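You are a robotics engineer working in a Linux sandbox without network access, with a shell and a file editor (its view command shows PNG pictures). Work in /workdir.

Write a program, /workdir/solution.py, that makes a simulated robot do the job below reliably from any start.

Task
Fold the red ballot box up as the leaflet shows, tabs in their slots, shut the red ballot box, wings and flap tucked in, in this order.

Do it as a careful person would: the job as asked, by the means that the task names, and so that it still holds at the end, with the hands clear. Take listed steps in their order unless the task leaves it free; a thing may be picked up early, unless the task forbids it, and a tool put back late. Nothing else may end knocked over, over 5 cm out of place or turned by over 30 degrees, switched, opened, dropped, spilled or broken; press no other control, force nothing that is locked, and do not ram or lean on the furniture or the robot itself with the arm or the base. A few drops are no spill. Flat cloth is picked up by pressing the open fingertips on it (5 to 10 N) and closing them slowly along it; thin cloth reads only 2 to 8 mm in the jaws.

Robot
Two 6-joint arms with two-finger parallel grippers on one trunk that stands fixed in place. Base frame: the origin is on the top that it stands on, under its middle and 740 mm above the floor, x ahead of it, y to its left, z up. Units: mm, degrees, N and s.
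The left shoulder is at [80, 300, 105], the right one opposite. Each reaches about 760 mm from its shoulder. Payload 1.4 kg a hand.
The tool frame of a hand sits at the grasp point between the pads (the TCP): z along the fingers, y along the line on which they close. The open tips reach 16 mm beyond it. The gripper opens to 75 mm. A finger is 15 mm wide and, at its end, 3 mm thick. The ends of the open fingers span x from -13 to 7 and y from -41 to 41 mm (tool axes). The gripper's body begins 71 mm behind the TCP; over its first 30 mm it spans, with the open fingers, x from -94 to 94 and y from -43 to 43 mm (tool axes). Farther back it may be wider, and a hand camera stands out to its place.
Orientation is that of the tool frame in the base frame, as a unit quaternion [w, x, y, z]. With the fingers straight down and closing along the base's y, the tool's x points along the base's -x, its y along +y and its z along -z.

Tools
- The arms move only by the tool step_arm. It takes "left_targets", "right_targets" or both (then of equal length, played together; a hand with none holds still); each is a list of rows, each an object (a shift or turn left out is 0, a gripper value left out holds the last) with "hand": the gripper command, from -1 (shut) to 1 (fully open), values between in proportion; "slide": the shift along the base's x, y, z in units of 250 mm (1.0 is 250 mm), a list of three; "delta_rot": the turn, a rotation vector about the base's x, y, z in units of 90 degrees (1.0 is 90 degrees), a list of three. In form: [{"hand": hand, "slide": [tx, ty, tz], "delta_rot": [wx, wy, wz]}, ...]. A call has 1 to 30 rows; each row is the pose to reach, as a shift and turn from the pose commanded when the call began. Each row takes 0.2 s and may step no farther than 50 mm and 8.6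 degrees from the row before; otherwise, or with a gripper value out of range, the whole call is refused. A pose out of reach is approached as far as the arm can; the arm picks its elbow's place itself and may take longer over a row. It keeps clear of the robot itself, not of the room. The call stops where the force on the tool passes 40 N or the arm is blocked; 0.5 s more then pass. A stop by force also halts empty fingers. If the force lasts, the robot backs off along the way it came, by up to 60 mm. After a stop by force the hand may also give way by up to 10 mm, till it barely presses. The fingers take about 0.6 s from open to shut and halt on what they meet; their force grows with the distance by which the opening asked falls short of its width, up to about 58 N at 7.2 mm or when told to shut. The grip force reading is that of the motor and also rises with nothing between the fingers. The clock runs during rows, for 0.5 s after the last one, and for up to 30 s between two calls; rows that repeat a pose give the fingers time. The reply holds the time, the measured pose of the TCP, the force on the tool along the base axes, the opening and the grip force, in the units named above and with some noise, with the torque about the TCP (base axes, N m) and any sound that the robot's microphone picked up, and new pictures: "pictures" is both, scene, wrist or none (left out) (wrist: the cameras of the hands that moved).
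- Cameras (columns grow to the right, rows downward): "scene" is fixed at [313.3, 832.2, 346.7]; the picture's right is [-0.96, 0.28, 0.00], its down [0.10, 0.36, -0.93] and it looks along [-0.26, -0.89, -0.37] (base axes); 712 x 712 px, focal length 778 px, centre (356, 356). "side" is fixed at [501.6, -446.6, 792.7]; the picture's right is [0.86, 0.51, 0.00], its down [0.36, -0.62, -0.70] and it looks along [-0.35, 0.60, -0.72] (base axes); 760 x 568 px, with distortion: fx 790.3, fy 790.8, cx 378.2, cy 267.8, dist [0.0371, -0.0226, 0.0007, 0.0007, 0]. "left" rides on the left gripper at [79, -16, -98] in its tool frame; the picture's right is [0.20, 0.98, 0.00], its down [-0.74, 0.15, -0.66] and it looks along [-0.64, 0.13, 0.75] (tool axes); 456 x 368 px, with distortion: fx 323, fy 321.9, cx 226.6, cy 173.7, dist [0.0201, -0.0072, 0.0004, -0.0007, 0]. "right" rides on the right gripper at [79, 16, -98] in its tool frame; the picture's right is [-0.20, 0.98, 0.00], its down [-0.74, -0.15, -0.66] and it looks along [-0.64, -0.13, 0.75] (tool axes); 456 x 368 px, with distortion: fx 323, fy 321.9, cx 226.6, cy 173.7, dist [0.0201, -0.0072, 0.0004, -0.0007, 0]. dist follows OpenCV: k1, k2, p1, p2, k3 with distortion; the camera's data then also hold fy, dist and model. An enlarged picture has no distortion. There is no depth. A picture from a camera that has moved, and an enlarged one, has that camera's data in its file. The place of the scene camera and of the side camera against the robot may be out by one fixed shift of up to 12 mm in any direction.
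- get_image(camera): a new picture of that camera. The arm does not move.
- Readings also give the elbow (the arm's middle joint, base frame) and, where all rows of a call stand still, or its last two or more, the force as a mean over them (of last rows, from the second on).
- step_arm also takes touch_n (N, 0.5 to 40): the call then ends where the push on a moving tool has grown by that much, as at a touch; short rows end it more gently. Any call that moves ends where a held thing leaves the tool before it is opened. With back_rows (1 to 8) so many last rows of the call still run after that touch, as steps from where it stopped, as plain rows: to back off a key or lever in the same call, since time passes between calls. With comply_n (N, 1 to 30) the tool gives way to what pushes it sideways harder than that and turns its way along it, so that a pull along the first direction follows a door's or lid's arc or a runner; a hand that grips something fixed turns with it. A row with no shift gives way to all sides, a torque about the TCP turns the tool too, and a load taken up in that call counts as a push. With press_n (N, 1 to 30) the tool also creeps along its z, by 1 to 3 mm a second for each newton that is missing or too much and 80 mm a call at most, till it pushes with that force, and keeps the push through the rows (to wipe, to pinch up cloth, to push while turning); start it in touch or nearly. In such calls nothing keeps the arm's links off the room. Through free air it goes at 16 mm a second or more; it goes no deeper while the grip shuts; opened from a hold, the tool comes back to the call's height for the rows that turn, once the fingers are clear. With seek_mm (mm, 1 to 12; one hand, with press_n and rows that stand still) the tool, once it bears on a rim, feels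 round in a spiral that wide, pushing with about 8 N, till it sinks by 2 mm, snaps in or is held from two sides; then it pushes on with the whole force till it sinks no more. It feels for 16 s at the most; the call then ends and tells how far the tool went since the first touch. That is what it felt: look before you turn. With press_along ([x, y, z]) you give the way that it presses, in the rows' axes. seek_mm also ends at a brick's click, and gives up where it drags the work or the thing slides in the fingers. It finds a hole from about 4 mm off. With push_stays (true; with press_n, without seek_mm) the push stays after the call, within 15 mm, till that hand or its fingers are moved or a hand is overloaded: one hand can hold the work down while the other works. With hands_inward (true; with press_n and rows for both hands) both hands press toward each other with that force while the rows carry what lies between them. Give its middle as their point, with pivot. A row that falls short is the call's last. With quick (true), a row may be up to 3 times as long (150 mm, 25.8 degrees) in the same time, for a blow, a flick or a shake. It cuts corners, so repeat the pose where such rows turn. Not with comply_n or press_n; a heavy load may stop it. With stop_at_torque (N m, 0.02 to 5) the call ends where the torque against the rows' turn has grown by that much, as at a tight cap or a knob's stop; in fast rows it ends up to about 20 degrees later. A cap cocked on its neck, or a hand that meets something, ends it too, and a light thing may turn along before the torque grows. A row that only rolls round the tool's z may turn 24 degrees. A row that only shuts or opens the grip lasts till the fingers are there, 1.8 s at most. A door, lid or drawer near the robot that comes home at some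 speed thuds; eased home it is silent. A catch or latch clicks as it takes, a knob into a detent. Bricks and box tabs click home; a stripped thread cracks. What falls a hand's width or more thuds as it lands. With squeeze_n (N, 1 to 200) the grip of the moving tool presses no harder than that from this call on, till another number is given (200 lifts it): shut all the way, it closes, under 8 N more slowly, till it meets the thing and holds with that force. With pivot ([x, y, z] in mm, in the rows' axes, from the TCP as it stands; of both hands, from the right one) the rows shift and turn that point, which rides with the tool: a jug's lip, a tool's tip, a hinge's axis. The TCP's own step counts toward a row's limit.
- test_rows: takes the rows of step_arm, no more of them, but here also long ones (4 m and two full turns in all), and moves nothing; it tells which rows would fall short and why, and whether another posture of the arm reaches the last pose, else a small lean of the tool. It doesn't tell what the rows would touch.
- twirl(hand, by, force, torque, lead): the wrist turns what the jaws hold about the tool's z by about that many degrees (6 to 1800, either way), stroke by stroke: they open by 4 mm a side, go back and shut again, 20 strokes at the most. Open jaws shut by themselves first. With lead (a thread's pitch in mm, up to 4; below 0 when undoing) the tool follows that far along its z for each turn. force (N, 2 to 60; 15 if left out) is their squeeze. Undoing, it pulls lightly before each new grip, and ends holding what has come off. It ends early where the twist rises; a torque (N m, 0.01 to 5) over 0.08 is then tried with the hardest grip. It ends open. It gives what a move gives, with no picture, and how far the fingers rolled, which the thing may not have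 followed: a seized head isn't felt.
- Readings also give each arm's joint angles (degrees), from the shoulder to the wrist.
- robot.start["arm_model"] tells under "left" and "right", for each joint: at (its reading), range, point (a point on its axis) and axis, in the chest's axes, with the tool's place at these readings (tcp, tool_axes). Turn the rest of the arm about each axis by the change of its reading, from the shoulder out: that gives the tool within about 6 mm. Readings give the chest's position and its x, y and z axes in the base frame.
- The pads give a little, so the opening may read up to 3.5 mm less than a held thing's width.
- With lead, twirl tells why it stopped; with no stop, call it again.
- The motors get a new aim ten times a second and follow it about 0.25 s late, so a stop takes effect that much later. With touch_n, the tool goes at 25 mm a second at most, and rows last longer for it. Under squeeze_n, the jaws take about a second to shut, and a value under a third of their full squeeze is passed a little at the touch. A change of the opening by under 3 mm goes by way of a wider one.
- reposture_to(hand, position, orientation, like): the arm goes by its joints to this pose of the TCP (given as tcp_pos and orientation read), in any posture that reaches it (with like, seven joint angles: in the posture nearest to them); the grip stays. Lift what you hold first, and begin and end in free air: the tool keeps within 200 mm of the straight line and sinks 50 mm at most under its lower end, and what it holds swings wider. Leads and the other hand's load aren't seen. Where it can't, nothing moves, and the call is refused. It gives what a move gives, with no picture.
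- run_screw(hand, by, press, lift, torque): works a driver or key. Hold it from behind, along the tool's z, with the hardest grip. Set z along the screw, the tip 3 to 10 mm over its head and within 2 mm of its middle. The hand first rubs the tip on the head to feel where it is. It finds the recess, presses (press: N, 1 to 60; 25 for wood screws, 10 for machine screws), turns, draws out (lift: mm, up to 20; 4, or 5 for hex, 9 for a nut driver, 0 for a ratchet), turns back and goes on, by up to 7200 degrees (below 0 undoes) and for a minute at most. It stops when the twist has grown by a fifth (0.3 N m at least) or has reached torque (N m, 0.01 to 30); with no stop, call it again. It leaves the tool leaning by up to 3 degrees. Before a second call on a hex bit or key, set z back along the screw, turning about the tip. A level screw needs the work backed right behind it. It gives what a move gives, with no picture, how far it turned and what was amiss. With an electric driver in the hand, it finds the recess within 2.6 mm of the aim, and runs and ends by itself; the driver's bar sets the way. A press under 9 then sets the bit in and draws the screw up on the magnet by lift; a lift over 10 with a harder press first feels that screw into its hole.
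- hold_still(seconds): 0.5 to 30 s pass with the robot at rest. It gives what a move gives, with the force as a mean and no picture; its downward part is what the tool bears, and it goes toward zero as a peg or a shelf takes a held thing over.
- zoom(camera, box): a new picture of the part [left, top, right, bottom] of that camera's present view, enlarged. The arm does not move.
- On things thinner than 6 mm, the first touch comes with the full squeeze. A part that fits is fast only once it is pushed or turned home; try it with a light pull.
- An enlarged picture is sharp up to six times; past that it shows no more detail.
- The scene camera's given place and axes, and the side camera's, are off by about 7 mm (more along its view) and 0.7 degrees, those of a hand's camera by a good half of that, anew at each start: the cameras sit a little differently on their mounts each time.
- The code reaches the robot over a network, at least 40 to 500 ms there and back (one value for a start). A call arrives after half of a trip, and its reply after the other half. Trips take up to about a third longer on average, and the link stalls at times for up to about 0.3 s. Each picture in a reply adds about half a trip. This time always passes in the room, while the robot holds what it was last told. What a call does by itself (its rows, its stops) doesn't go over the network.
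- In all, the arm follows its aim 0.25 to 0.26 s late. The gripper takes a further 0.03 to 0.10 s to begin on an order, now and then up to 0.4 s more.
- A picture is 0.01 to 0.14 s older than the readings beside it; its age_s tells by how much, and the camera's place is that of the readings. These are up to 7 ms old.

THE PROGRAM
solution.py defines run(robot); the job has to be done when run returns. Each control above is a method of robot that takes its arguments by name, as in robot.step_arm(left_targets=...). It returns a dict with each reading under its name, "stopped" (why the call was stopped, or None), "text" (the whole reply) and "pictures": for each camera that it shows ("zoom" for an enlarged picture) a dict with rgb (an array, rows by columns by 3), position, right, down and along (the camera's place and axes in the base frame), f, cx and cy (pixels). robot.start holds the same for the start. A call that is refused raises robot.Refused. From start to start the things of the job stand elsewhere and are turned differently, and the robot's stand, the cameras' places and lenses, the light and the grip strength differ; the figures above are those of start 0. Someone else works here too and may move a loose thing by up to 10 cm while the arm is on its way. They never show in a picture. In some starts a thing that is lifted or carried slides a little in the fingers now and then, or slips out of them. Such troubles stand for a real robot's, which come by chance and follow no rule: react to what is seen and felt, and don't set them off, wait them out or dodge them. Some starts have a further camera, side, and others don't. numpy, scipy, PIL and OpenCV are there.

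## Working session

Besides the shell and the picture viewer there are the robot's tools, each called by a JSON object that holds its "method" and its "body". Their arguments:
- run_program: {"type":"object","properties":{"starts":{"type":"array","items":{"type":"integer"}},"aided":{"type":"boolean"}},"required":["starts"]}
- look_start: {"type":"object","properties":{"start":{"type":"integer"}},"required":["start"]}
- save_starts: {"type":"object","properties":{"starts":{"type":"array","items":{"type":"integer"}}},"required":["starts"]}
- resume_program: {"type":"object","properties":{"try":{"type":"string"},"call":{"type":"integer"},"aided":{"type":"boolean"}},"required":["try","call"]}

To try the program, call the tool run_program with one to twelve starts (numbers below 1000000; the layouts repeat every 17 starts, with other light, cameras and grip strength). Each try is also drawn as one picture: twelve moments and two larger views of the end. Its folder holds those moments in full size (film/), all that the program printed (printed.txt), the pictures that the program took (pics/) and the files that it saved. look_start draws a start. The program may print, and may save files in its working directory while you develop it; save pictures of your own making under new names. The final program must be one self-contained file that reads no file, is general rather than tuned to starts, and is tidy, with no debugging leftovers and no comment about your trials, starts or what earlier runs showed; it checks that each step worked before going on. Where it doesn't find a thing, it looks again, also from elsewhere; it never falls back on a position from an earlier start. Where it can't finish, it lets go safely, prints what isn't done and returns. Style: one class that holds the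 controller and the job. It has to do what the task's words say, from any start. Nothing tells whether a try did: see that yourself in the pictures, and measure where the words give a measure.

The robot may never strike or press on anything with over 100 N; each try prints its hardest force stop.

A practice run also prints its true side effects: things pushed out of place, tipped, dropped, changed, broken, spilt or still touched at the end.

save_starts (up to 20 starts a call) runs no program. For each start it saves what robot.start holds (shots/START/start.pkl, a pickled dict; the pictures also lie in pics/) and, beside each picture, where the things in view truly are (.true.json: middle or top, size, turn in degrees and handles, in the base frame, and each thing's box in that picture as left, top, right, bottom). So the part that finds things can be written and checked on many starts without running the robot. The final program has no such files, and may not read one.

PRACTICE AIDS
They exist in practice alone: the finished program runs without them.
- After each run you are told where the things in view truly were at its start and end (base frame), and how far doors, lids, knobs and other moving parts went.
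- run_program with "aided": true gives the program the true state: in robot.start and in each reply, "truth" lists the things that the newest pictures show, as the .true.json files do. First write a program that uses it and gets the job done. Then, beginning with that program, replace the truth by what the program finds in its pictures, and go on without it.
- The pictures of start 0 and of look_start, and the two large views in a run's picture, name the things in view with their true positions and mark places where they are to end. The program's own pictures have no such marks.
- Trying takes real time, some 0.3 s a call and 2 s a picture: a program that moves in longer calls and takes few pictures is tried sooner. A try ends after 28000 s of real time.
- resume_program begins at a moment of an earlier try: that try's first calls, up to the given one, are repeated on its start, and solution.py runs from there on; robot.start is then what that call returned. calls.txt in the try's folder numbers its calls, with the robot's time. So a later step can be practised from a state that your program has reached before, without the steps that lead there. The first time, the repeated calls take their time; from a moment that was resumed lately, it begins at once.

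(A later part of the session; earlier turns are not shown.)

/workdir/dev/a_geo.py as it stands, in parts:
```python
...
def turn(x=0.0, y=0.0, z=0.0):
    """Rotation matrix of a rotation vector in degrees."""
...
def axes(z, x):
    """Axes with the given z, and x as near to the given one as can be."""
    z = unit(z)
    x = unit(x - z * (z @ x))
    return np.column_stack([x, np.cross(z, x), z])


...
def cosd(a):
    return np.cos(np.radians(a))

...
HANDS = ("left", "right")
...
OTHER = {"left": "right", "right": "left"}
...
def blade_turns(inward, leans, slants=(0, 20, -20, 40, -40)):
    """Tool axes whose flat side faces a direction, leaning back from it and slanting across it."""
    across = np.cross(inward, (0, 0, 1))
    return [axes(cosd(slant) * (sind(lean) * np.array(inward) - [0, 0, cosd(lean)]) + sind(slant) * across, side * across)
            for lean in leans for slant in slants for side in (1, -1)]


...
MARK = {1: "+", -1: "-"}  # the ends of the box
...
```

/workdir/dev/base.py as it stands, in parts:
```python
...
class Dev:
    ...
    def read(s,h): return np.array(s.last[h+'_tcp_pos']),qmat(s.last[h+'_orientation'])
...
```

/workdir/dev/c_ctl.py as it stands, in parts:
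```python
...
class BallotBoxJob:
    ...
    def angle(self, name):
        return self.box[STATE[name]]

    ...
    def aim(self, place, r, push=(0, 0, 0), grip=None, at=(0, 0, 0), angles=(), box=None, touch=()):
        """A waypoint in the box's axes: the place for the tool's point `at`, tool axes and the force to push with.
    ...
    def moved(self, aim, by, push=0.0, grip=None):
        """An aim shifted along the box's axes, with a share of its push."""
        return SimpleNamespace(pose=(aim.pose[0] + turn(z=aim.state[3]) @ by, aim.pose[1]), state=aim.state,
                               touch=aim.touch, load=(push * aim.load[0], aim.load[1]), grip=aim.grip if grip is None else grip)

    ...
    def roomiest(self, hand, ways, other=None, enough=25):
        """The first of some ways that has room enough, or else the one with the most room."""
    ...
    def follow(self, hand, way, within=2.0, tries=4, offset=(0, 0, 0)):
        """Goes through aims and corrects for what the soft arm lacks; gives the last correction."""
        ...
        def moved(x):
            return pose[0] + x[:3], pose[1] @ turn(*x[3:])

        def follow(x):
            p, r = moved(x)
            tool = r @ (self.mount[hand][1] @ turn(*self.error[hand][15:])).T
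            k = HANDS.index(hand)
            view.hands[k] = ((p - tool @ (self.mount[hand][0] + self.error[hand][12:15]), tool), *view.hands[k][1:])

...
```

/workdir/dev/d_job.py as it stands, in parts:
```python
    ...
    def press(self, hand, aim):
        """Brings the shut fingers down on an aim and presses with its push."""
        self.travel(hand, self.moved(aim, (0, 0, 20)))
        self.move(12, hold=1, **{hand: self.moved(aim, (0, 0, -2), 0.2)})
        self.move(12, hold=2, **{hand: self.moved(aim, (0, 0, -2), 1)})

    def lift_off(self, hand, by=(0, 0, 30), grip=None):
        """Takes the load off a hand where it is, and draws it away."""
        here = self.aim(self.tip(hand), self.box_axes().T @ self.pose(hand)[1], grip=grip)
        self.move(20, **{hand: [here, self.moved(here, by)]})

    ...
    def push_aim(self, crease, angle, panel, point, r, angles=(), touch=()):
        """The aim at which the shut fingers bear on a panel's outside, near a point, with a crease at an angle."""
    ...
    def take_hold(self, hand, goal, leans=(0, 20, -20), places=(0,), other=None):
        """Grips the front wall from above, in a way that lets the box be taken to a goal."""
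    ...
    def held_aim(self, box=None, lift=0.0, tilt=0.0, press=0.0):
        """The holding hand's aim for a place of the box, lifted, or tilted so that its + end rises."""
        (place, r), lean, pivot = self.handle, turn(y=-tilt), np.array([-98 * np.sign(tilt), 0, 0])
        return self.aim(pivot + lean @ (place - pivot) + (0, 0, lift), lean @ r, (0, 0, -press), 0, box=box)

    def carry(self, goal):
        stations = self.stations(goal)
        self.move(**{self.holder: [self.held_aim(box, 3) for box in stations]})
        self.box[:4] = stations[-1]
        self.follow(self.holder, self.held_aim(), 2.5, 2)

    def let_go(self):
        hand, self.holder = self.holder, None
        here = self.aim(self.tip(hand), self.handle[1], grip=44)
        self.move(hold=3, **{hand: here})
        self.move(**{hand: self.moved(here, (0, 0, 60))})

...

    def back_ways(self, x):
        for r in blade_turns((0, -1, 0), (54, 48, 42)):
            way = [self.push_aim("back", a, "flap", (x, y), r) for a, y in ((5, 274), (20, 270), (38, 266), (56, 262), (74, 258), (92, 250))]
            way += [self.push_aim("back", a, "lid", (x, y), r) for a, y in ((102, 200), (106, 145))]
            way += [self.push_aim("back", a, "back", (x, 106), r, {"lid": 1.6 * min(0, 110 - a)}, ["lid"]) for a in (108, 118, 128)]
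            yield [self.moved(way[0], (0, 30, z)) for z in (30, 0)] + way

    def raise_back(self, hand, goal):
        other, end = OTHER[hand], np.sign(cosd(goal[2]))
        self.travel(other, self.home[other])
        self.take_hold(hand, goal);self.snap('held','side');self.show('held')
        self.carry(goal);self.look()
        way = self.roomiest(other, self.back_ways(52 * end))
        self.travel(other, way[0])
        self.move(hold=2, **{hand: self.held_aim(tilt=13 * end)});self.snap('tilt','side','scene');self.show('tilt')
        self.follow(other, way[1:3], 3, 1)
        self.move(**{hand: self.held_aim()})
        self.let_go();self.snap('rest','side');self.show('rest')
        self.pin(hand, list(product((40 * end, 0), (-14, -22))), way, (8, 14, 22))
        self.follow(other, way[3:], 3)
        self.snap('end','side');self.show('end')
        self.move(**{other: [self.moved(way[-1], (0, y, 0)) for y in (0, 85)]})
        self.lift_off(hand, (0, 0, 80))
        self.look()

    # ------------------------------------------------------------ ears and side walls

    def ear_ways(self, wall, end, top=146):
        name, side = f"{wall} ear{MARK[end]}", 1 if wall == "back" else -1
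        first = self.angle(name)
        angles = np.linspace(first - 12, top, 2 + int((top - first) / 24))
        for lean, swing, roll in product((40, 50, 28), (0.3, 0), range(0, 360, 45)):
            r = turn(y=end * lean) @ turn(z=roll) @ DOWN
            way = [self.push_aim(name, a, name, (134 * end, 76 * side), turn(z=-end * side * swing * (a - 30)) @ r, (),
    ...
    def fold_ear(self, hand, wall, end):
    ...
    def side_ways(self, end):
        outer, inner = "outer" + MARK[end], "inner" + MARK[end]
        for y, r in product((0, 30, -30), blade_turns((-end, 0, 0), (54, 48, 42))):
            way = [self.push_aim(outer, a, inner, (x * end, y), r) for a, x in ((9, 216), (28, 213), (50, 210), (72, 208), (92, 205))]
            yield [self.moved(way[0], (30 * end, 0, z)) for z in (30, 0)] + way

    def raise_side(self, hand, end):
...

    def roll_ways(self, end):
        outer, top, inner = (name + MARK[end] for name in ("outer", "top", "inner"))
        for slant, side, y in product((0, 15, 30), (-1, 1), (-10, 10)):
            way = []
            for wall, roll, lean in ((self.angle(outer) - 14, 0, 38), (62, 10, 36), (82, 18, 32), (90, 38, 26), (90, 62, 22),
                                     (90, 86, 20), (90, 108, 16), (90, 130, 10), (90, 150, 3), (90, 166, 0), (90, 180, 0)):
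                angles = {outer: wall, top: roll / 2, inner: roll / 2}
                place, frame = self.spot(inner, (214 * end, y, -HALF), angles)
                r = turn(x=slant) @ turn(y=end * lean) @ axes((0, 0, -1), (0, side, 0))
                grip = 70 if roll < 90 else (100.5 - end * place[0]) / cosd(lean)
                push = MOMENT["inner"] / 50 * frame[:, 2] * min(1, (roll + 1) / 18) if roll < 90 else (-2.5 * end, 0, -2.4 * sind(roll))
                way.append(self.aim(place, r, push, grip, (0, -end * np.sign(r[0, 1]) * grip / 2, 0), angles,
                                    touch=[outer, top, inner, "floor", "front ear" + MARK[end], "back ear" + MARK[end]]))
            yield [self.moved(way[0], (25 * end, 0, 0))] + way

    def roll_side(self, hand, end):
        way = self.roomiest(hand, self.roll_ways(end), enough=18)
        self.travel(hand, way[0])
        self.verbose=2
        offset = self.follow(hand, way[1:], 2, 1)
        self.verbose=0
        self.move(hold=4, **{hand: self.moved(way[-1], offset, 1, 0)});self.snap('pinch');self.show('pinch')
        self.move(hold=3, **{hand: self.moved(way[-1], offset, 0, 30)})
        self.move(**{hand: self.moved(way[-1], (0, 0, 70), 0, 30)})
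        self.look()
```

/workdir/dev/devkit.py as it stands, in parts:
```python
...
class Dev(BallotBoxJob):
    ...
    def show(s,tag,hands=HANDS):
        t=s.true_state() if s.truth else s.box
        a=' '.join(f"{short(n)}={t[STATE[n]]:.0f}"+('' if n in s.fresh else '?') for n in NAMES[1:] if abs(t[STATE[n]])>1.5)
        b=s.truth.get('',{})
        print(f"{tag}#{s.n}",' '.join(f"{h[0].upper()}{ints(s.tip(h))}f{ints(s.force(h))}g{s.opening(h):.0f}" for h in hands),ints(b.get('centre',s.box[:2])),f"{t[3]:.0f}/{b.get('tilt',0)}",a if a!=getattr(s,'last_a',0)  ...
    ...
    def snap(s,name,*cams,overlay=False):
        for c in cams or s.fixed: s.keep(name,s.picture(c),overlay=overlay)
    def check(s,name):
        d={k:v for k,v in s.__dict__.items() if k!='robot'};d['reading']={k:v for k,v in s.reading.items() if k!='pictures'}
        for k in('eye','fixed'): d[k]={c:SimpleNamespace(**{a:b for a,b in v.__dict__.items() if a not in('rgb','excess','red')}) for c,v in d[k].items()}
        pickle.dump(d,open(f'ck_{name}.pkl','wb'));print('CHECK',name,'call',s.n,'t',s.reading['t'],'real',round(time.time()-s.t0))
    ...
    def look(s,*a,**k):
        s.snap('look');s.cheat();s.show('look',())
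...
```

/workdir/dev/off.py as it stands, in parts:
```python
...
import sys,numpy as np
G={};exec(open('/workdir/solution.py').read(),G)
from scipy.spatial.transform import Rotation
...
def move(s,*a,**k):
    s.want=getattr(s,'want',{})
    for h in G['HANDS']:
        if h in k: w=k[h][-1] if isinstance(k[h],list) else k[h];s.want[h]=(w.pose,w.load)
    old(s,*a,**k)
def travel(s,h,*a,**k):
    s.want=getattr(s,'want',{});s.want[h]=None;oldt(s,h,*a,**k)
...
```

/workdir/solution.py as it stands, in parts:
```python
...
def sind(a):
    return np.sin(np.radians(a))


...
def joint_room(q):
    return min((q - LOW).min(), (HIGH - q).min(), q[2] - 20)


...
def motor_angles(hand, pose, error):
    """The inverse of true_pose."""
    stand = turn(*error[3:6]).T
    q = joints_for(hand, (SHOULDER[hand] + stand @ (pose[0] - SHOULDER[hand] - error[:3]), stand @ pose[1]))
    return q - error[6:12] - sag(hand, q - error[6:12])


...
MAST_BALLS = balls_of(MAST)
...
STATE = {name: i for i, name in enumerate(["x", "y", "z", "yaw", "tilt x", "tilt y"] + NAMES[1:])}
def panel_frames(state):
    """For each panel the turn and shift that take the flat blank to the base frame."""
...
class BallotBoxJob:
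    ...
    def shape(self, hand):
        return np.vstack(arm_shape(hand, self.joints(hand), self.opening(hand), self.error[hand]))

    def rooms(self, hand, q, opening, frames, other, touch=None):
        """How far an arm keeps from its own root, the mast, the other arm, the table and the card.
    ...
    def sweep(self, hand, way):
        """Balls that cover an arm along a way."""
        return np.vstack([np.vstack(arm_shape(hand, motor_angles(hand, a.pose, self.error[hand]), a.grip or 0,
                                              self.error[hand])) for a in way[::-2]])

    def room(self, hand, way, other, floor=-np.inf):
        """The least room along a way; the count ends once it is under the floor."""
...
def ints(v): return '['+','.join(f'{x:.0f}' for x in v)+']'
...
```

```bash
cd /workdir; python3 - <<'E'
import re
p='dev/d_job.py';s=open(p).read()
a=s.index("    def back_ways");b=s.index("    # ------------------------------------------------------------ ears and side")
s=s[:a]+'''    def back_ways(self, x):
        for r in blade_turns((0, -1, 0), (54, 48, 42)):
            way = [self.push_aim("back", a, "flap", (x, y), r) for a, y in ((5, 274), (20, 270), (38, 266), (56, 262), (74, 258), (92, 250))]
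            way += [self.push_aim("back", a, "lid", (x, y), r) for a, y in ((102, 200), (106, 145))]
            way += [self.push_aim("back", a, "back", (x, 106), r, {"lid": min(0, 125 - a)}, ["lid"]) for a in (108, 122, 136, 146, 154)]
            yield [self.moved(way[0], (0, 30, z)) for z in (30, 0)] + way

    def raise_back(self, hand, goal):
        other, end = OTHER[hand], np.sign(cosd(goal[2]))
        self.travel(other, self.home[other])
        self.take_hold(hand, goal)
        self.carry(goal);self.look()
        way = self.roomiest(other, self.back_ways(52 * end))
        self.travel(other, way[0])
        self.move(hold=2, **{hand: self.held_aim(tilt=13 * end)})
        self.follow(other, way[1:3], 3, 1)
        self.move(**{hand: self.held_aim()})
        self.let_go()
        upright, aslant = (self.aim((48 * end, -22, 2), turn(x=lean) @ axes((0, 0, -1), (-end, 0, 0)), (0, 0, -20), 0, touch=["floor"])
                           for lean in (8, 38))
        self.press(hand, upright)
        self.follow(other, way[3:-5], 8, 0)
        self.move(10, **{hand: aslant});self.snap('lean','side');self.show('lean')
        self.verbose=1
        self.follow(other, way[-5:], 2)
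        self.verbose=0
        self.snap('end');self.show('end')
        self.move(**{other: [self.moved(a, (0, 0, 0)) for a in way[:-6:-2]] + [self.moved(way[-5], (0, 60, 10))]})
        self.move(10, **{hand: upright})
        self.lift_off(hand, (0, 0, 80))
        self.look()

'''+s[b:]
open(p,'w').write(s)
E
cat > dev/exp.py <<'E'
def run(robot):
    s=Dev(robot);s.home={h:np.array([0,15,82,78,90,0.]) for h in HANDS}
    s.raise_back('right',(205,-95,-15));s.check('back')
    s.travel('left',s.home['left'])
    s.take_hold('right',(220,-80,-55));s.carry((220,-80,-55));s.let_go();s.look()
    s.take_hold('right',(220,-55,-98),(-20,),(35,));s.carry((220,-55,-98));s.look();s.check('B')
E
./mk 027_start11 front; python3 dev/off.py
```

```text
/workdir/runs/027_start11/ck_front.pkl call 99
 plan right [70,77,113,108,61,30] z [0,0,-100] x [-100,0,0] q [37,-9,132,57,87,53] 0.1s
 plan left [94,98,97,18,17,24] z [34,-76,-55] x [-94,-28,-20] q [47,18,132,-14,63,58] 0.6s
 plan right [43,55,68,235,61,31] z [0,0,-100] x [100,0,0] q [68,-5,128,56,86,-56] 0.0s
 plan right [95,26,88,256,59,30] z [-34,-0,-94] x [94,-0,-34] q [63,-16,137,39,80,-17] 0.0s
```

{"method": "resume_program", "body": {"try": "027_start11", "call": 99, "aided": true}}

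```text
start 11: the program ran to its end; ended at 324 s after 65 calls; force stops 0; side effects: ballot box front is still touched; picture: runs/030_start11/film.png
truly, at the start (base frame, mm): red ballot box middle [186.0, 17.0, 2.0], turned 80.0 degrees; red ballot box right inner wall middle [223.0, 212.0, 2.0], turned to 0.0 degrees (shut 90.0, open 0.0); red ballot box right front ear middle [293.0, 119.0, 2.0], turned to -0.0 degrees (shut 90.0, open 0.0); red ballot box right wall top middle [216.0, 179.0, 2.0], turned to 0.0 degrees (shut 90.0, open 0.0); red ballot box left front ear middle [250.0, -117.0, 2.0], turned to -0.0 degrees (shut 90.0, open 0.0); red ballot box right outer wall middle [210.0, 144.0, 2.0], turned to -0.0 degrees (shut 90.0, open 0.0); red ballot box left inner wall middle [150.0, -179.0, 2.0], turned to 0.0 degrees (shut 90.0, open 0.0); red ballot box left wall top middle [157.0, -146.0, 2.0], turned to 0.0 degrees (shut 90.0, open 0.0); red ballot box left outer wall middle [163.0, -111.0, 2.0], turned to -0.0 degrees (shut 90.0, open 0.0); red ballot box right back ear middle [123.0, 150.0, 2.0], turned to -0.0 degrees (shut 90.0, open 0.0); red ballot box front wall middle [273.0, 1.0, 2.0], turned to 0.0 degrees (shut 90.0, open 0.0); red ballot box left back ear middle [80.0, -86.0, 2.0], turned to 0.0 degrees (shut 90.0, open 0.0); red ballot box right lid wing middle [34.0, 157.0, 2.0], turned to 0.0 degrees (shut 90.0, open 0.0); red ballot box back wall middle [100.0, 32.0, 2.0], turned to -0.0 degrees (shut 90.0, open 0.0)
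truly, at the end (base frame, mm): red ballot box middle [217.0, -60.0, 3.0], turned -98.0 degrees; red ballot box front wall middle [161.0, -52.0, 36.0], turned to 88.5 degrees (shut 90.0, open 0.0); red ballot box right front ear middle [143.0, -171.0, 35.0], turned to -1.8 degrees (shut 90.0, open 0.0); red ballot box right outer wall middle [199.0, -189.0, 3.0], turned to 0.1 degrees (shut 90.0, open 0.0); red ballot box back wall middle [280.0, -69.0, 32.0], turned to 79.1 degrees (shut 90.0, open 0.0); red ballot box right wall top middle [194.0, -223.0, 3.0], turned to 0.0 degrees (shut 90.0, open 0.0); red ballot box right back ear middle [268.0, -188.0, 30.0], turned to -12.2 degrees (shut 90.0, open 0.0); red ballot box left front ear middle [178.0, 67.0, 35.0], turned to -1.8 degrees (shut 90.0, open 0.0); red ballot box lid middle [306.0, -73.0, 115.0], turned to -7.9 degrees (shut 90.0, open 0.0); red ballot box right inner wall middle [189.0, -257.0, 3.0], turned to 0.0 degrees (shut 90.0, open 0.0); red ballot box right lid wing middle [290.0, -182.0, 115.0], turned to -1.2 degrees (shut 90.0, open 0.0); red ballot box left outer wall middle [236.0, 69.0, 3.0], turned to 0.1 degrees (shut 90.0, open 0.0); red ballot box left back ear middle [302.0, 48.0, 30.0], turned to -12.2 degrees (shut 90.0, open 0.0); red ballot box left wall top middle [241.0, 103.0, 3.0], turned to 0.9 degrees (shut 90.0, open 0.0); red ballot box left lid wing middle [321.0, 36.0, 115.0], turned to 1.0 degrees (shut 90.0, open 0.0); red ballot box tuck flap middle [334.0, -77.0, 192.0], turned to 0.7 degrees (shut 90.0, open 0.0)
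truly, parts that move: red ballot box right inner wall turns from 90 (shut) to 0 (open) degrees: 0 at the start, 0 to 0 on the way, 0 at the end; red ballot box right front ear turns from 90 (shut) to 0 (open) degrees: -0 at the start, -1.9 to -0 on the way, -1.8 at the end; red ballot box right wall top turns from 90 (shut) to 0 (open) degrees: 0 at the start, 0 to 0 on the way, 0 at the end; red ballot box left front ear turns from 90 (shut) to 0 (open) degrees: -0 at the start, -1.9 to -0 on the way, -1.8 at the end; red ballot box right outer wall turns from 90 (shut) to 0 (open) degrees: -0 at the start, -0 to 0.5 on the way, 0.1 at the end; red ballot box left inner wall turns from 90 (shut) to 0 (open) degrees: 0 at the start, 0 to 2 on the way, 1 at the end; red ballot box left wall top turns from 90 (shut) to 0 (open) degrees: 0 at the start, 0 to 6 on the way, 0.9 at the end; red ballot box left outer wall turns from 90 (shut) to 0 (open) degrees: -0 at the start, -0 to 2.6 on the way, 0.1 at the end
 plan right [70,77,113,108,61,30] z [0,0,-100] x [-100,0,0] q [37,-9,132,57,87,53] 0.1s
look#109  [206,-100,2] -15/1 F=89 fe+=-2 fe-=-2
 plan left [94,100,99,15,18,24] z [34,-76,-55] x [-94,-28,-20] q [47,19,131,-14,63,58] 0.4s
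lean#129 L[55,30,95]f[0,2,2]g0 R[48,-22,6]f[-2,-1,28]g0 [204,-106,2] -15/0 F=58 B=104 L=5 fe+=-2 fe-=-2
 lack[-1,13,-18]off[0,0,0]#130 L[53,33,68]f[-1,1,2]g0 [204,-106,2] -15/0 F=57 B=109 L=2 fe+=-2 fe-=-2
 lack[1,-0,-6]off[-0,10,-10]#131 L[51,34,52]f[-0,3,2]g0 [204,-106,2] -15/0 F=57 B=114 fe+=-2 fe-=-2
 lack[-1,-4,3]off[0,9,-14]#132 L[53,28,36]f[-1,2,5]g0 [204,-106,2] -15/0 F=57 B=129 fe+=-2 fe-=-2
 lack[-1,-6,-0]off[-0,6,-12]#133 L[53,24,33]f[-2,6,7]g0 [204,-106,2] -15/0 F=57 B=135 L=-3 fe+=-2 be+=-2 w+=-4 fe-=-2 be-=-2
 lack[-0,-7,-4]off[-1,1,-12]#134 L[52,21,31]f[-4,11,11]g0 [205,-106,2] -15/0 F=57 B=139 L=-9 fe+=-2 be+=-8 w+=-6 fe-=-2 be-=-8
 lack[0,-5,-2]off[-1,-4,-15]#135 L[52,19,29]f[-6,17,14]g0 [205,-106,2] -15/0 F=57 B=143 L=-15 fe+=-2 be+=-16 w+=-6 fe-=-2 be-=-16
 lack[0,-4,-1]off[-1,-9,-17]#136 L[52,18,28]f[-5,19,14]g0 [205,-106,2] -15/0 F=57 B=144 L=-17 fe+=-2 be+=-20 w+=-6 fe-=-2 be-=-20
 lack[-0,-3,0]off[-1,-12,-18]#137 L[52,17,27]f[-5,20,17]g0 [205,-106,2] -15/0 F=57 B=146 L=-20 fe+=-2 be+=-25 w+=-6 fe-=-2 be-=-25
 lack[0,-2,1]off[-1,-15,-17]#138 L[52,16,26]f[-7,22,17]g0 [205,-106,2] -15/0 F=57 B=148 L=-22 fe+=-2 be+=-29 w+=-6 fe-=-2 be-=-29
end#140 L[52,16,26]f[-7,22,17]g0 R[49,-23,5]f[-2,-5,28]g0 [205,-107,2] -15/0 
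look#145  [205,-106,2] -15/0 F=65 B=84 L=-8 fe+=-2 be+=-12 fe-=-2 be-=-12
CHECK back call 145 t 289.7 real 127
 plan right [39,48,68,236,61,31] z [0,0,-100] x [100,-0,0] q [68,-5,128,56,86,-56] 0.0s
look#156  [217,-88,2] -55/0 F=82 B=81 L=-8 fe+=-2 be+=-12 fe-=-2 be-=-12
 plan right [94,26,88,257,59,29] z [-34,-0,-94] x [94,-0,-34] q [63,-16,137,39,80,-17] 0.0s
look#164  [217,-60,3] -98/2 F=88 B=79 L=-8 fe+=-2 be+=-12 fe-=-2 be-=-12
CHECK B call 164 t 322.8 real 170
```

```bash
cd /workdir; python3 - <<'E'
p='dev/d_job.py';s=open(p).read()
a=s.index("    def roll_side")
s=s[:a]+'''    def roll_side(self, hand, end):
        way = self.roomiest(hand, self.roll_ways(end), enough=18)
        self.travel(hand, way[0])
        offset = self.follow(hand, way[1:5], 9, 0)
        self.verbose=1
        offset = self.follow(hand, way[5:], 2, 0, offset)
        self.verbose=0
        self.move(hold=4, **{hand: self.moved(way[-1], offset, 1, 0)});self.snap('pinch');self.show('pinch')
        self.move(hold=3, **{hand: self.moved(way[-1], (0, 0, 0), 0, 60)})
        self.move(**{hand: self.moved(way[-1], (0, 0, 70), 0, 60)})
        self.look()
'''
open(p,'w').write(s)
E
cat > dev/exp.py <<'E'
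def run(robot):
    s=Dev(robot);s.home={h:np.array([0,15,82,78,90,0.]) for h in HANDS}
    s.move(right=s.held_aim(press=4))
    for w in('front','back'): s.fold_ear('left',w,-1);s.look()
    s.check('ears')
    s.raise_side('left',-1);s.look();s.check('side')
    s.roll_side('left',-1);s.check('roll')
E
./mk 030_start11 B; python3 dev/off.py
```

```text
/workdir/runs/030_start11/ck_B.pkl call 164
 plan left [79,42,113,17,41,20] z [64,-0,-77] x [-77,0,-64] q [52,-4,135,23,59,-37] 0.4s
 plan left [52,119,101,38,45,6] z [63,44,-64] x [57,-82,-0] q [39,-1,150,-15,72,76] 0.5s
 plan left [66,11,133,71,18,35] z [76,34,-55] x [28,-94,-20] q [30,-21,144,11,54,51] 0.1s
 plan left [114,44,77,5,57,4] z [0,26,-97] x [-0,-97,-26] q [55,12,111,46,98,48] 0.2s
```

{"method": "resume_program", "body": {"try": "030_start11", "call": 164, "aided": true}}

```text
start 11: the program ran to its end; ended at 416 s after 65 calls; force stops 0; side effects: ballot box front is still touched; ballot box left side is still touched; ballot box left inner is still touched; picture: runs/031_start11/film.png
truly, at the start (base frame, mm): red ballot box middle [186.0, 17.0, 2.0], turned 80.0 degrees; red ballot box right inner wall middle [223.0, 212.0, 2.0], turned to 0.0 degrees (shut 90.0, open 0.0); red ballot box right front ear middle [293.0, 119.0, 2.0], turned to -0.0 degrees (shut 90.0, open 0.0); red ballot box right wall top middle [216.0, 179.0, 2.0], turned to 0.0 degrees (shut 90.0, open 0.0); red ballot box left front ear middle [250.0, -117.0, 2.0], turned to -0.0 degrees (shut 90.0, open 0.0); red ballot box right outer wall middle [210.0, 144.0, 2.0], turned to -0.0 degrees (shut 90.0, open 0.0); red ballot box left inner wall middle [150.0, -179.0, 2.0], turned to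 0.0 degrees (shut 90.0, open 0.0); red ballot box left wall top middle [157.0, -146.0, 2.0], turned to 0.0 degrees (shut 90.0, open 0.0); red ballot box left outer wall middle [163.0, -111.0, 2.0], turned to -0.0 degrees (shut 90.0, open 0.0); red ballot box right back ear middle [123.0, 150.0, 2.0], turned to -0.0 degrees (shut 90.0, open 0.0); red ballot box front wall middle [273.0, 1.0, 2.0], turned to 0.0 degrees (shut 90.0, open 0.0); red ballot box left back ear middle [80.0, -86.0, 2.0], turned to 0.0 degrees (shut 90.0, open 0.0); red ballot box right lid wing middle [34.0, 157.0, 2.0], turned to 0.0 degrees (shut 90.0, open 0.0); red ballot box back wall middle [100.0, 32.0, 2.0], turned to -0.0 degrees (shut 90.0, open 0.0)
truly, at the end (base frame, mm): red ballot box middle [226.0, -44.0, 20.0], turned -100.0 degrees; red ballot box left inner wall middle [232.0, 22.0, 87.0], turned to 85.7 degrees (shut 90.0, open 0.0); red ballot box left wall top middle [237.0, 52.0, 97.0], turned to 27.9 degrees (shut 90.0, open 0.0); red ballot box left outer wall middle [240.0, 53.0, 62.0], turned to 83.8 degrees (shut 90.0, open 0.0); red ballot box front wall middle [168.0, -37.0, 47.0], turned to 92.0 degrees (shut 90.0, open 0.0); red ballot box left front ear middle [209.0, 52.0, 57.0], turned to 89.3 degrees (shut 90.0, open 0.0); red ballot box left back ear middle [280.0, 40.0, 70.0], turned to 87.3 degrees (shut 90.0, open 0.0); red ballot box right front ear middle [148.0, -154.0, 33.0], turned to -1.7 degrees (shut 90.0, open 0.0); red ballot box back wall middle [289.0, -58.0, 55.0], turned to 70.9 degrees (shut 90.0, open 0.0); red ballot box right outer wall middle [204.0, -171.0, 8.0], turned to 2.6 degrees (shut 90.0, open 0.0); red ballot box left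 lid wing middle [335.0, 37.0, 147.0], turned to -1.5 degrees (shut 90.0, open 0.0); red ballot box right wall top middle [198.0, -205.0, 6.0], turned to 1.8 degrees (shut 90.0, open 0.0); red ballot box lid middle [317.0, -71.0, 136.0], turned to -8.3 degrees (shut 90.0, open 0.0); red ballot box right back ear middle [273.0, -176.0, 40.0], turned to -9.5 degrees (shut 90.0, open 0.0); red ballot box right inner wall middle [193.0, -239.0, 6.0], turned to 1.5 degrees (shut 90.0, open 0.0); red ballot box right lid wing middle [299.0, -180.0, 124.0], turned to -1.1 degrees (shut 90.0, open 0.0)
truly, parts that move: red ballot box right inner wall turns from 90 (shut) to 0 (open) degrees: 0 at the start, 0 to 1.5 on the way, 1.5 at the end; red ballot box right front ear turns from 90 (shut) to 0 (open) degrees: -0 at the start, -1.9 to -0 on the way, -1.7 at the end; red ballot box right wall top turns from 90 (shut) to 0 (open) degrees: 0 at the start, 0 to 4.2 on the way, 1.8 at the end; red ballot box left front ear turns from 90 (shut) to 0 (open) degrees: -0 at the start, -1.9 to 147.9 on the way, 89.3 at the end; red ballot box right outer wall turns from 90 (shut) to 0 (open) degrees: -0 at the start, -0 to 2.7 on the way, 2.6 at the end; red ballot box left inner wall turns from 90 (shut) to 0 (open) degrees: 0 at the start, 0 to 113.4 on the way, 85.7 at the end; red ballot box left wall top turns from 90 (shut) to 0 (open) degrees: 0 at the start, 0 to 64.4 on the way, 27.9 at the end; red ballot box left outer wall turns from 90 (shut) to 0 (open) degrees: -0 at the start, -0 to 90.4 on the way, 83.8 at the end
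 plan left [79,42,113,17,41,20] z [64,-0,-77] x [-77,0,-64] q [52,-4,135,23,59,-37] 0.5s
ear#175 L[-68,-29,22]f[-1,-0,0]g0 R[36,-54,24]f[1,-0,1]g2 [219,-64,2] -100/0 F=89 B=79 L=-8 fe+=-2 be+=-12 fe-=148 be-=-12
look#178  [219,-64,2] -100/0 F=89 B=79 L=-8 fe+=-2 be+=-12 fe-=79 be-=-12
 plan left [46,120,105,36,46,6] z [63,44,-64] x [57,-82,-0] q [38,0,148,-14,70,75] 0.4s
ear#192 L[-64,36,27]f[-1,-0,1]g0 R[34,-59,24]f[-0,0,1]g2 [214,-63,2] -99/0 F=91 B=69 L=-8 fe+=-2 be+=-12 fe-=79 be-=157
look#195  [214,-63,2] -99/0 F=91 B=69 L=-8 fe+=-2 be+=-12 fe-=79 be-=92
CHECK ears call 195 t 368.3 real 94
 plan left [74,47,180,68,25,35] z [81,-0,-59] x [0,-100,0] q [27,-1,125,36,38,32] 0.1s
tilt#198 L[-246,-3,39]f[1,-1,0]g0 R[40,-55,35]f[-1,-0,4]g2 [214,-67,19] -99/7 F=89 B=69 L=-8 fe+=-2 be+=-10 o+=3 t+=4 fe-=79 be-=92
side#207 L[-95,-1,112]f[-1,-2,0]g0 R[38,-54,23]f[3,-1,4]g2 [215,-69,2] -100/0 F=89 B=70 L=-8 fe+=-2 be+=-10 fe-=89 be-=92 o-=82 t-=14 i-=6
look#210  [215,-69,2] -100/0 F=89 B=70 L=-8 fe+=-2 be+=-10 fe-=85 be-=92 o-=41 t-=7
CHECK side call 210 t 388.1 real 135
 plan left [76,51,93,14,47,15] z [0,0,-100] x [0,-100,0] q [52,21,100,59,87,44] 0.1s
 lack[1,1,-0]off[-2,1,-2]#216 L[-88,-11,80]f[-1,-1,1]g70 [215,-68,2] -100/0 F=89 B=70 L=-8 fe+=-2 be+=-10 fe-=90 be-=95 o-=90 t-=45 i-=14
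 lack[1,-1,-2]off[-2,2,-2]#217 L[-81,-9,65]f[0,-1,4]g70 [215,-68,2] -100/0 F=89 B=70 L=-8 fe+=-2 be+=-10 fe-=90 be-=101 o-=90 t-=64 i-=15
 lack[1,0,-2]off[-1,1,-4]#218 L[-75,-10,51]f[-3,-1,4]g55 [215,-68,2] -100/0 F=89 B=70 L=-8 fe+=-2 be+=-10 fe-=90 be-=99 o-=90 t-=55 i-=48
 lack[1,-0,-5]off[-1,1,-6]#219 L[-79,-10,40]f[-2,-1,5]g44 [215,-69,2] -100/0 F=89 B=70 L=-8 fe+=-2 be+=-10 fe-=90 be-=94 o-=90 t-=43 i-=82
 lack[-1,-1,-8]off[0,1,-10]#220 L[-83,-9,34]f[-6,1,12]g35 [215,-69,2] -100/0 F=89 B=70 L=-8 fe+=-2 be+=-10 fe-=90 be-=92 o-=90 t-=34 i-=105
 lack[-4,-1,-12]off[-1,1,-16]#221 L[-85,-9,33]f[-5,-0,15]g31 [215,-69,2] -100/0 F=89 B=70 L=-8 fe+=-2 be+=-10 fe-=90 be-=89 o-=90 t-=31 i-=112
 lack[-9,-1,-14]off[-4,0,-25]#222 L[-86,-9,33]f[-4,0,22]g31 [215,-69,2] -100/0 
pinch#225 L[-87,-8,33]f[-3,1,21]g30 R[34,-56,23]f[2,-0,5]g2 [215,-69,2] -100/0 F=90 B=70 L=-8 fe+=-2 be+=-10 fe-=90 be-=89 o-=90 t-=31 i-=113
look#229  [226,-44,20] -99/8 F=92 B=71 L=-8 fe+=-2 be+=-10 o+=3 t+=2 fe-=89 be-=87 o-=84 t-=28 i-=86
CHECK roll call 229 t 414.8 real 187
```

```bash
cd /workdir; python3 - <<'E'
p='dev/d_job.py';s=open(p).read()
a=s.index("    def roll_ways")
s=s[:a]+'''    def nudge_back(self, hand, end):
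        """Pushes the back wall upright by its wing, so that its ears lie low enough for the side walls."""
        wing = "wing" + MARK[end]
        ways = ([self.push_aim("back", a, wing, (115 * end, 186), r, angles, ["lid"])
                 for a, angles in ((self.angle("back") - 10, {}), (85, {}), (96, {"lid": 4, wing: 4}))]
                for r in blade_turns((0, -1, 0), (25, 12), (-45 * end, -60 * end, -75 * end, 45 * end, 60 * end, 75 * end)))
        way = self.roomiest(hand, ways, enough=18)
        self.travel(hand, way[0])
        self.follow(hand, way[1:], 4, 1);self.snap('nudge','side');self.show('nudge')
        self.move(**{hand: [self.moved(a, (0, 0, 0)) for a in way[::-1]]})

'''+s[a:]
open(p,'w').write(s)
E
cat > dev/exp.py <<'E'
def run(robot):
    s=Dev(robot);s.home={h:np.array([0,15,82,78,90,0.]) for h in HANDS}
    s.nudge_back('left',-1);s.look();s.check('nudge')
    s.roll_side('left',-1);s.check('roll')
E
./mk 031_start11 side; python3 dev/off.py
```

```text
/workdir/runs/031_start11/ck_side.pkl call 210
 plan left [19,168,241,99,105,35] z [87,-21,-45] x [-50,-37,-78] q [24,15,98,73,26,-60] 0.1s
 plan left [76,51,93,16,47,15] z [0,0,-100] x [0,-100,0] q [52,21,100,59,87,44] 0.1s
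```

{"method": "resume_program", "body": {"try": "031_start11", "call": 210, "aided": true}}

```text
start 11: the program crashed; ended at 401 s after 7 calls; force stops 0; side effects: ballot box front is still touched; picture: runs/032_start11/film.png
truly, at the start (base frame, mm): red ballot box middle [186.0, 17.0, 2.0], turned 80.0 degrees; red ballot box right inner wall middle [223.0, 212.0, 2.0], turned to 0.0 degrees (shut 90.0, open 0.0); red ballot box right front ear middle [293.0, 119.0, 2.0], turned to -0.0 degrees (shut 90.0, open 0.0); red ballot box right wall top middle [216.0, 179.0, 2.0], turned to 0.0 degrees (shut 90.0, open 0.0); red ballot box left front ear middle [250.0, -117.0, 2.0], turned to -0.0 degrees (shut 90.0, open 0.0); red ballot box right outer wall middle [210.0, 144.0, 2.0], turned to -0.0 degrees (shut 90.0, open 0.0); red ballot box left inner wall middle [150.0, -179.0, 2.0], turned to 0.0 degrees (shut 90.0, open 0.0); red ballot box left wall top middle [157.0, -146.0, 2.0], turned to 0.0 degrees (shut 90.0, open 0.0); red ballot box left outer wall middle [163.0, -111.0, 2.0], turned to -0.0 degrees (shut 90.0, open 0.0); red ballot box right back ear middle [123.0, 150.0, 2.0], turned to -0.0 degrees (shut 90.0, open 0.0); red ballot box front wall middle [273.0, 1.0, 2.0], turned to 0.0 degrees (shut 90.0, open 0.0); red ballot box left back ear middle [80.0, -86.0, 2.0], turned to 0.0 degrees (shut 90.0, open 0.0); red ballot box right lid wing middle [34.0, 157.0, 2.0], turned to 0.0 degrees (shut 90.0, open 0.0); red ballot box back wall middle [100.0, 32.0, 2.0], turned to -0.0 degrees (shut 90.0, open 0.0)
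truly, at the end (base frame, mm): red ballot box middle [215.0, -68.0, 2.0], turned -99.0 degrees; red ballot box front wall middle [159.0, -59.0, 33.0], turned to 89.5 degrees (shut 90.0, open 0.0); red ballot box left lid wing middle [304.0, 29.0, 119.0], turned to 1.4 degrees (shut 90.0, open 0.0); red ballot box right front ear middle [138.0, -177.0, 32.0], turned to -1.7 degrees (shut 90.0, open 0.0); red ballot box right outer wall middle [193.0, -196.0, 2.0], turned to 0.6 degrees (shut 90.0, open 0.0); red ballot box back wall middle [273.0, -78.0, 33.0], turned to 84.6 degrees (shut 90.0, open 0.0); red ballot box left back ear middle [264.0, 19.0, 34.0], turned to 92.2 degrees (shut 90.0, open 0.0); red ballot box left front ear middle [199.0, 33.0, 32.0], turned to 85.0 degrees (shut 90.0, open 0.0); red ballot box right wall top middle [187.0, -231.0, 2.0], turned to 1.2 degrees (shut 90.0, open 0.0); red ballot box lid middle [287.0, -80.0, 119.0], turned to -5.8 degrees (shut 90.0, open 0.0); red ballot box right back ear middle [257.0, -196.0, 31.0], turned to -9.5 degrees (shut 90.0, open 0.0); red ballot box left inner wall middle [243.0, 101.0, 71.0], turned to 1.4 degrees (shut 90.0, open 0.0); red ballot box left wall top middle [239.0, 79.0, 45.0], turned to 7.3 degrees (shut 90.0, open 0.0); red ballot box tuck flap middle [302.0, -83.0, 199.0], turned to 0.6 degrees (shut 90.0, open 0.0); red ballot box left outer wall middle [235.0, 53.0, 22.0], turned to 40.4 degrees (shut 90.0, open 0.0); red ballot box right lid wing middle [269.0, -189.0, 118.0], turned to -1.1 degrees (shut 90.0, open 0.0)
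truly, parts that move: red ballot box right inner wall turns from 90 (shut) to 0 (open) degrees: 0 at the start, 0 to 0.4 on the way, 0.4 at the end; red ballot box right front ear turns from 90 (shut) to 0 (open) degrees: -0 at the start, -1.8 to -0 on the way, -1.7 at the end; red ballot box right wall top turns from 90 (shut) to 0 (open) degrees: 0 at the start, 0 to 4.2 on the way, 1.2 at the end; red ballot box left front ear turns from 90 (shut) to 0 (open) degrees: -0 at the start, -1.8 to 147.9 on the way, 85 at the end; red ballot box right outer wall turns from 90 (shut) to 0 (open) degrees: -0 at the start, -0 to 2.7 on the way, 0.6 at the end; red ballot box left inner wall turns from 90 (shut) to 0 (open) degrees: 0 at the start, 0 to 9.8 on the way, 1.4 at the end; red ballot box left wall top turns from 90 (shut) to 0 (open) degrees: 0 at the start, 0 to 18.5 on the way, 7.3 at the end; red ballot box left outer wall turns from 90 (shut) to 0 (open) degrees: -0 at the start, -0 to 81.9 on the way, 40.4 at the end
 plan left [19,168,241,99,105,35] z [87,-21,-45] x [-50,-37,-78] q [24,15,98,73,26,-60] 0.1s
nudge#214 L[-117,46,131]f[-0,4,1]g0 R[33,-56,23]f[1,-1,3]g2 [214,-68,4] -100/3 F=92 B=92 L=-2 fe+=-2 be+=-10 fe-=88 be-=92 o-=40 t-=7 w-=7
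look#217  [215,-68,2] -100/0 F=90 B=85 L=-6 fe+=-2 be+=-10 fe-=85 be-=92 o-=40 t-=7
CHECK nudge call 217 t 399.8 real 18
Traceback (most recent call last):
  File "solution.py", line 1332, in run
    s.roll_side('left',-1);s.check('roll')
    ~~~~~~~~~~~^^^^^^^^^^^
  File "solution.py", line 1225, in roll_side
    way = self.roomiest(hand, self.roll_ways(end), enough=18)
  File "solution.py", line 1295, in roomiest
    t=time.time();w=super().roomiest(hand,ways,other,*a,**k);o=s.shape(OTHER[hand]) if other is None else other
                    ~~~~~~~~~~~~~~~~^^^^^^^^^^^^^^^^^^^^^^^^
  File "solution.py", line 743, in roomiest
    raise Unfinished(f"the {hand} hand has no room to work")
<run_path>.Unfinished: the left hand has no room to work
```

```bash
cd /workdir; ./mk 032_start11 nudge; cat > /tmp/s3.py <<'E'
import sys,numpy as np
G={};exec(open('/workdir/solution.py').read(),G);globals().update(G)
class R: start={}
s=Dev(R())
def rep(hand,w,o):
    R=np.array([[3*joint_room(q),*s.rooms(hand,q,a.grip or 0,panel_frames(a.state),o,a.touch)] for a in w for q in [motor_angles(hand,a.pose,s.error[hand])]])
    return ints(R.min(0))+' at '+ints(R.argmin(0))
o=s.shape('right')
for k,w in zip(product((0,15,30),(-1,1),(-10,10)),s.roll_ways(-1)): print(k,rep('left',w,o))
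E
python3 /tmp/s3.py
```

```text
/workdir/runs/032_start11/ck_nudge.pkl call 217
(0, -1, -10) [76,49,93,14,45,-40] at [10,0,10,9,0,11]
(0, -1, 10) [72,66,111,16,46,-34] at [10,0,10,10,0,11]
(0, 1, -10) [-178,58,87,-40,45,-19] at [1,0,10,9,0,10]
(0, 1, 10) [-180,78,107,-21,45,-6] at [1,0,10,9,0,11]
(15, -1, -10) [112,28,59,-11,45,8] at [1,0,10,10,0,7]
(15, -1, 10) [113,48,76,6,46,-5] at [10,0,10,10,0,11]
(15, 1, -10) [-176,40,62,-39,33,6] at [1,0,10,9,0,11]
(15, 1, 10) [-178,60,81,-48,34,-1] at [1,0,11,9,0,11]
(30, -1, -10) [79,19,34,-57,49,19] at [1,0,10,10,0,11]
(30, -1, 10) [90,39,50,-37,49,11] at [1,0,10,10,0,7]
(30, 1, -10) [-175,29,36,-27,12,5] at [1,0,11,10,0,11]
(30, 1, 10) [-178,47,54,-27,12,6] at [1,0,11,10,0,11]
```

```bash
cd /workdir; ./v 2 700 'v(214|217)_.*' '032*'
```

```text
/workdir/runs/032_start11 2
```

View /workdir/pics/m.png

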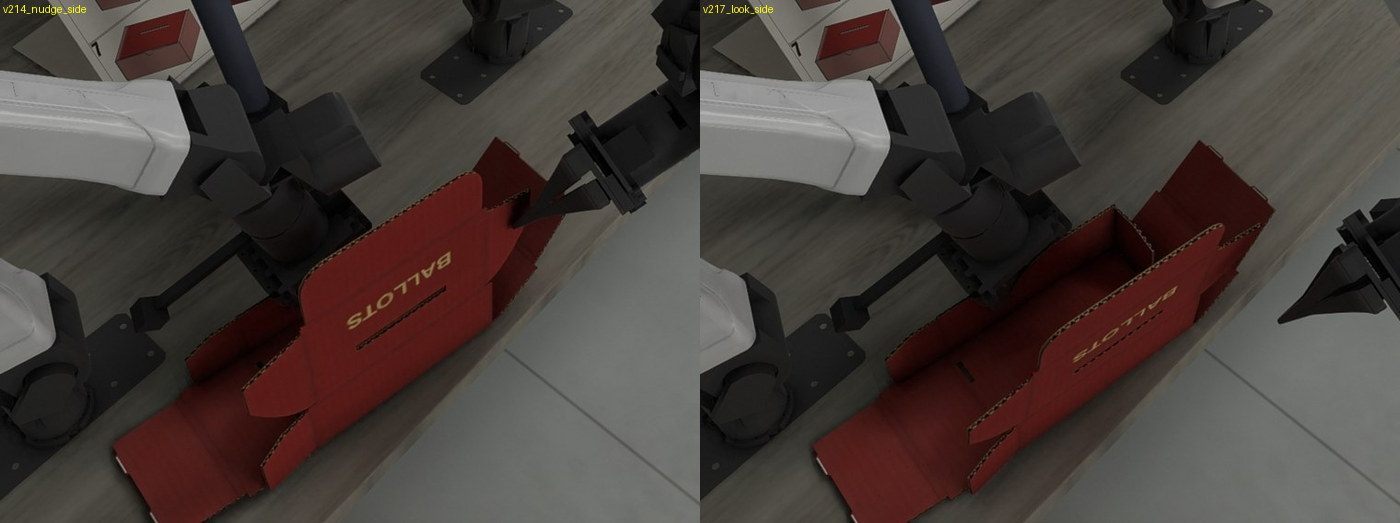

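```bash
cd /workdir; python3 - <<'E'
p='dev/d_job.py';s=open(p).read()
s=s.replace("for slant, side, y in product((0, 15, 30), (-1, 1), (-10, 10)):","for slant, y, side in product((8, 16, 24, 0), (-14, -26, -2), (-1,)):")
open(p,'w').write(s)
E
./mk 032_start11 nudge; cat > /tmp/s1.py <<'E'
G={};exec(open('/workdir/solution.py').read(),G);globals().update(G)
from multiprocessing import Pool
class R: start={}
s=Dev(R());s.error={h:np.zeros(18) for h in HANDS};s.edge=400
def best(hand,ways,other):
    m=0
    for w in ways:
        m=max(m,s.room(hand,w,other,m))
        if m>24: break
    return m
def f(g):
    s.box[:]=0;s.box[[0,1,3]]=g[:3];s.box[STATE['front']]=90;s.box[STATE['back']]=80;s.box[STATE['lid']]=-7;e=-1
    x,l=g[3]
    hw=[[s.aim((x,-56.5,24),axes((-sind(l),0,-cosd(l)),(sd,0,0)),grip=44)] for sd in(1,-1)]
    rm=[s.room('right',w,MAST_BALLS) for w in hw];o=s.sweep('right',hw[int(np.argmax(rm))])
    out=[np.argmax(rm),max(rm),best('left',s.ear_ways('front',e),o),best('left',s.ear_ways('back',e),o)]
    s.box[STATE['front ear-']]=s.box[STATE['back ear-']]=85
    out.append(best('left',s.side_ways(e),o));s.box[STATE['outer-']]=45;s.box[STATE['back']]=87;out.append(best('left',s.roll_ways(e),o))
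    return g,ints(out)
for r in Pool(2).map(f,list(product((220,245),(-25,-60),(-85,-100),((50,30),(45,40))))): print(*r)
E
time python3 /tmp/s1.py
```

```text
/workdir/runs/032_start11/ck_nudge.pkl call 217
(220, -25, -85, (50, 30)) [0,25,14,5,6,0]
(220, -25, -85, (45, 40)) [0,21,14,5,6,0]
(220, -25, -100, (50, 30)) [0,26,19,15,28,11]
(220, -25, -100, (45, 40)) [0,20,19,15,28,11]
(220, -60, -85, (50, 30)) [0,25,14,6,12,0]
(220, -60, -85, (45, 40)) [0,21,14,6,12,0]
(220, -60, -100, (50, 30)) [0,18,20,5,24,11]
(220, -60, -100, (45, 40)) [0,20,20,5,24,17]
(245, -25, -85, (50, 30)) [0,25,14,5,13,0]
(245, -25, -85, (45, 40)) [0,21,14,5,13,0]
(245, -25, -100, (50, 30)) [0,26,20,15,28,16]
(245, -25, -100, (45, 40)) [0,20,20,15,28,21]
(245, -60, -85, (50, 30)) [0,24,19,6,24,0]
(245, -60, -85, (45, 40)) [0,21,21,6,24,0]
(245, -60, -100, (50, 30)) [0,25,20,11,28,11]
(245, -60, -100, (45, 40)) [0,20,20,11,28,22]
real	0m12.295s
user	0m23.106s
sys	0m0.084s
```

```bash
cd /workdir; cat > /tmp/s1.py <<'E'
G={};exec(open('/workdir/solution.py').read(),G);globals().update(G)
from multiprocessing import Pool
class R: start={}
s=Dev(R());s.error={h:np.zeros(18) for h in HANDS};s.edge=400
def rep(hand,w,o):
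    R=np.array([[3*joint_room(q),*s.rooms(hand,q,a.grip or 0,panel_frames(a.state),o,a.touch)] for a in w for q in [motor_angles(hand,a.pose,s.error[hand])]])
    k=(R+[0,10,0,0,0,0]).min(0).argmin();return 'JRMOTC'[k]+str(R[:,k].argmin())
def best(hand,ways,other):
    m=-30;b=None
    for i,w in enumerate(ways):
        r=s.room(hand,w,other,m)
        if r>m: m,b=r,(i,w)
        if m>24: break
    return f"{m:.0f}:{rep(hand,b[1],other)}#{b[0]}" if b else '--'
def f(g):
    s.box[:]=0;s.box[[0,1,3]]=g[:3];s.box[STATE['front']]=90;s.box[STATE['back']]=80;s.box[STATE['lid']]=-7;e=-1
    x,l=g[3]
    hw=[[s.aim((x,-56.5,24),axes((-sind(l),0,-cosd(l)),(sd,0,0)),grip=44,touch=['front'])] for sd in(1,)]
    o=s.sweep('right',hw[0])
    out=[best('right',hw,MAST_BALLS),best('left',s.ear_ways('front',e),o),best('left',s.ear_ways('back',e),o)]
    s.box[STATE['front ear-']]=s.box[STATE['back ear-']]=85
    out.append(best('left',s.side_ways(e),o));s.box[STATE['outer-']]=45;s.box[STATE['back']]=87;out.append(best('left',s.roll_ways(e),o))
    return g,*out
for r in Pool(2).map(f,list(product((220,245),(-25,-60),(-100,-110,-120),((45,38),)))): print(*r)
E
time python3 /tmp/s1.py
```

```text
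(220, -25, -100, (45, 38)) 20:C0#0 19:C8#40 15:C2#3 28:T1#54 11:R1#6
(220, -25, -110, (45, 38)) 20:C0#0 20:C8#40 15:C2#3 29:T2#24 22:C7#6
(220, -25, -120, (45, 38)) 21:C0#0 20:C8#40 5:C8#28 30:T2#24 22:C7#6
(220, -60, -100, (45, 38)) 20:C0#0 20:C8#40 5:C8#18 24:R0#24 17:R0#6
(220, -60, -110, (45, 38)) 20:C0#0 20:C8#40 15:C2#3 29:T2#24 22:C7#6
(220, -60, -120, (45, 38)) 21:C0#0 20:C8#40 5:C8#28 30:T2#24 22:C7#6
(245, -25, -100, (45, 38)) 20:C0#0 20:C8#40 15:C2#3 28:T2#24 21:C11#6
(245, -25, -110, (45, 38)) 20:C0#0 20:C8#40 15:C2#3 29:T2#24 22:C7#6
(245, -25, -120, (45, 38)) 21:C0#0 20:C8#40 4:C8#28 24:T2#14 22:C7#6
(245, -60, -100, (45, 38)) 20:C0#0 20:C8#40 11:J8#3 28:T1#24 22:C11#6
(245, -60, -110, (45, 38)) 20:C0#0 20:C8#40 15:C2#3 29:T2#24 22:C7#6
(245, -60, -120, (45, 38)) 20:C0#0 20:C8#40 4:C8#28 24:T2#14 22:C7#6
real	0m8.208s
user	0m14.717s
sys	0m0.068s
```

```bash
cd /workdir; cat > dev/exp.py <<'E'
def run(robot):
    s=Dev(robot);s.home={h:np.array([0,15,82,78,90,0.]) for h in HANDS}
    s.let_go();s.look();g=(228,-45,-108)
    s.take_hold('right',g,(-38,),(45,));s.carry(g);s.move(right=s.held_aim(press=4));s.look()
    s.nudge_back('left',-1);s.look();s.check('nudge')
    s.roll_side('left',-1);s.check('roll')
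E
./mk 032_start11 nudge; python3 dev/off.py
```

```text
/workdir/runs/032_start11/ck_nudge.pkl call 217
 plan right [60,1,93,176,49,19] z [-62,0,-79] x [79,-0,-62] q [63,-32,152,21,81,-6] 0.0s
 plan left [23,177,268,145,102,18] z [87,-10,-49] x [50,18,85] q [14,24,103,77,31,84] 0.1s
 plan left [104,62,81,52,46,19] z [-0,28,-96] x [0,-96,-28] q [55,7,118,43,96,38] 0.1s
```

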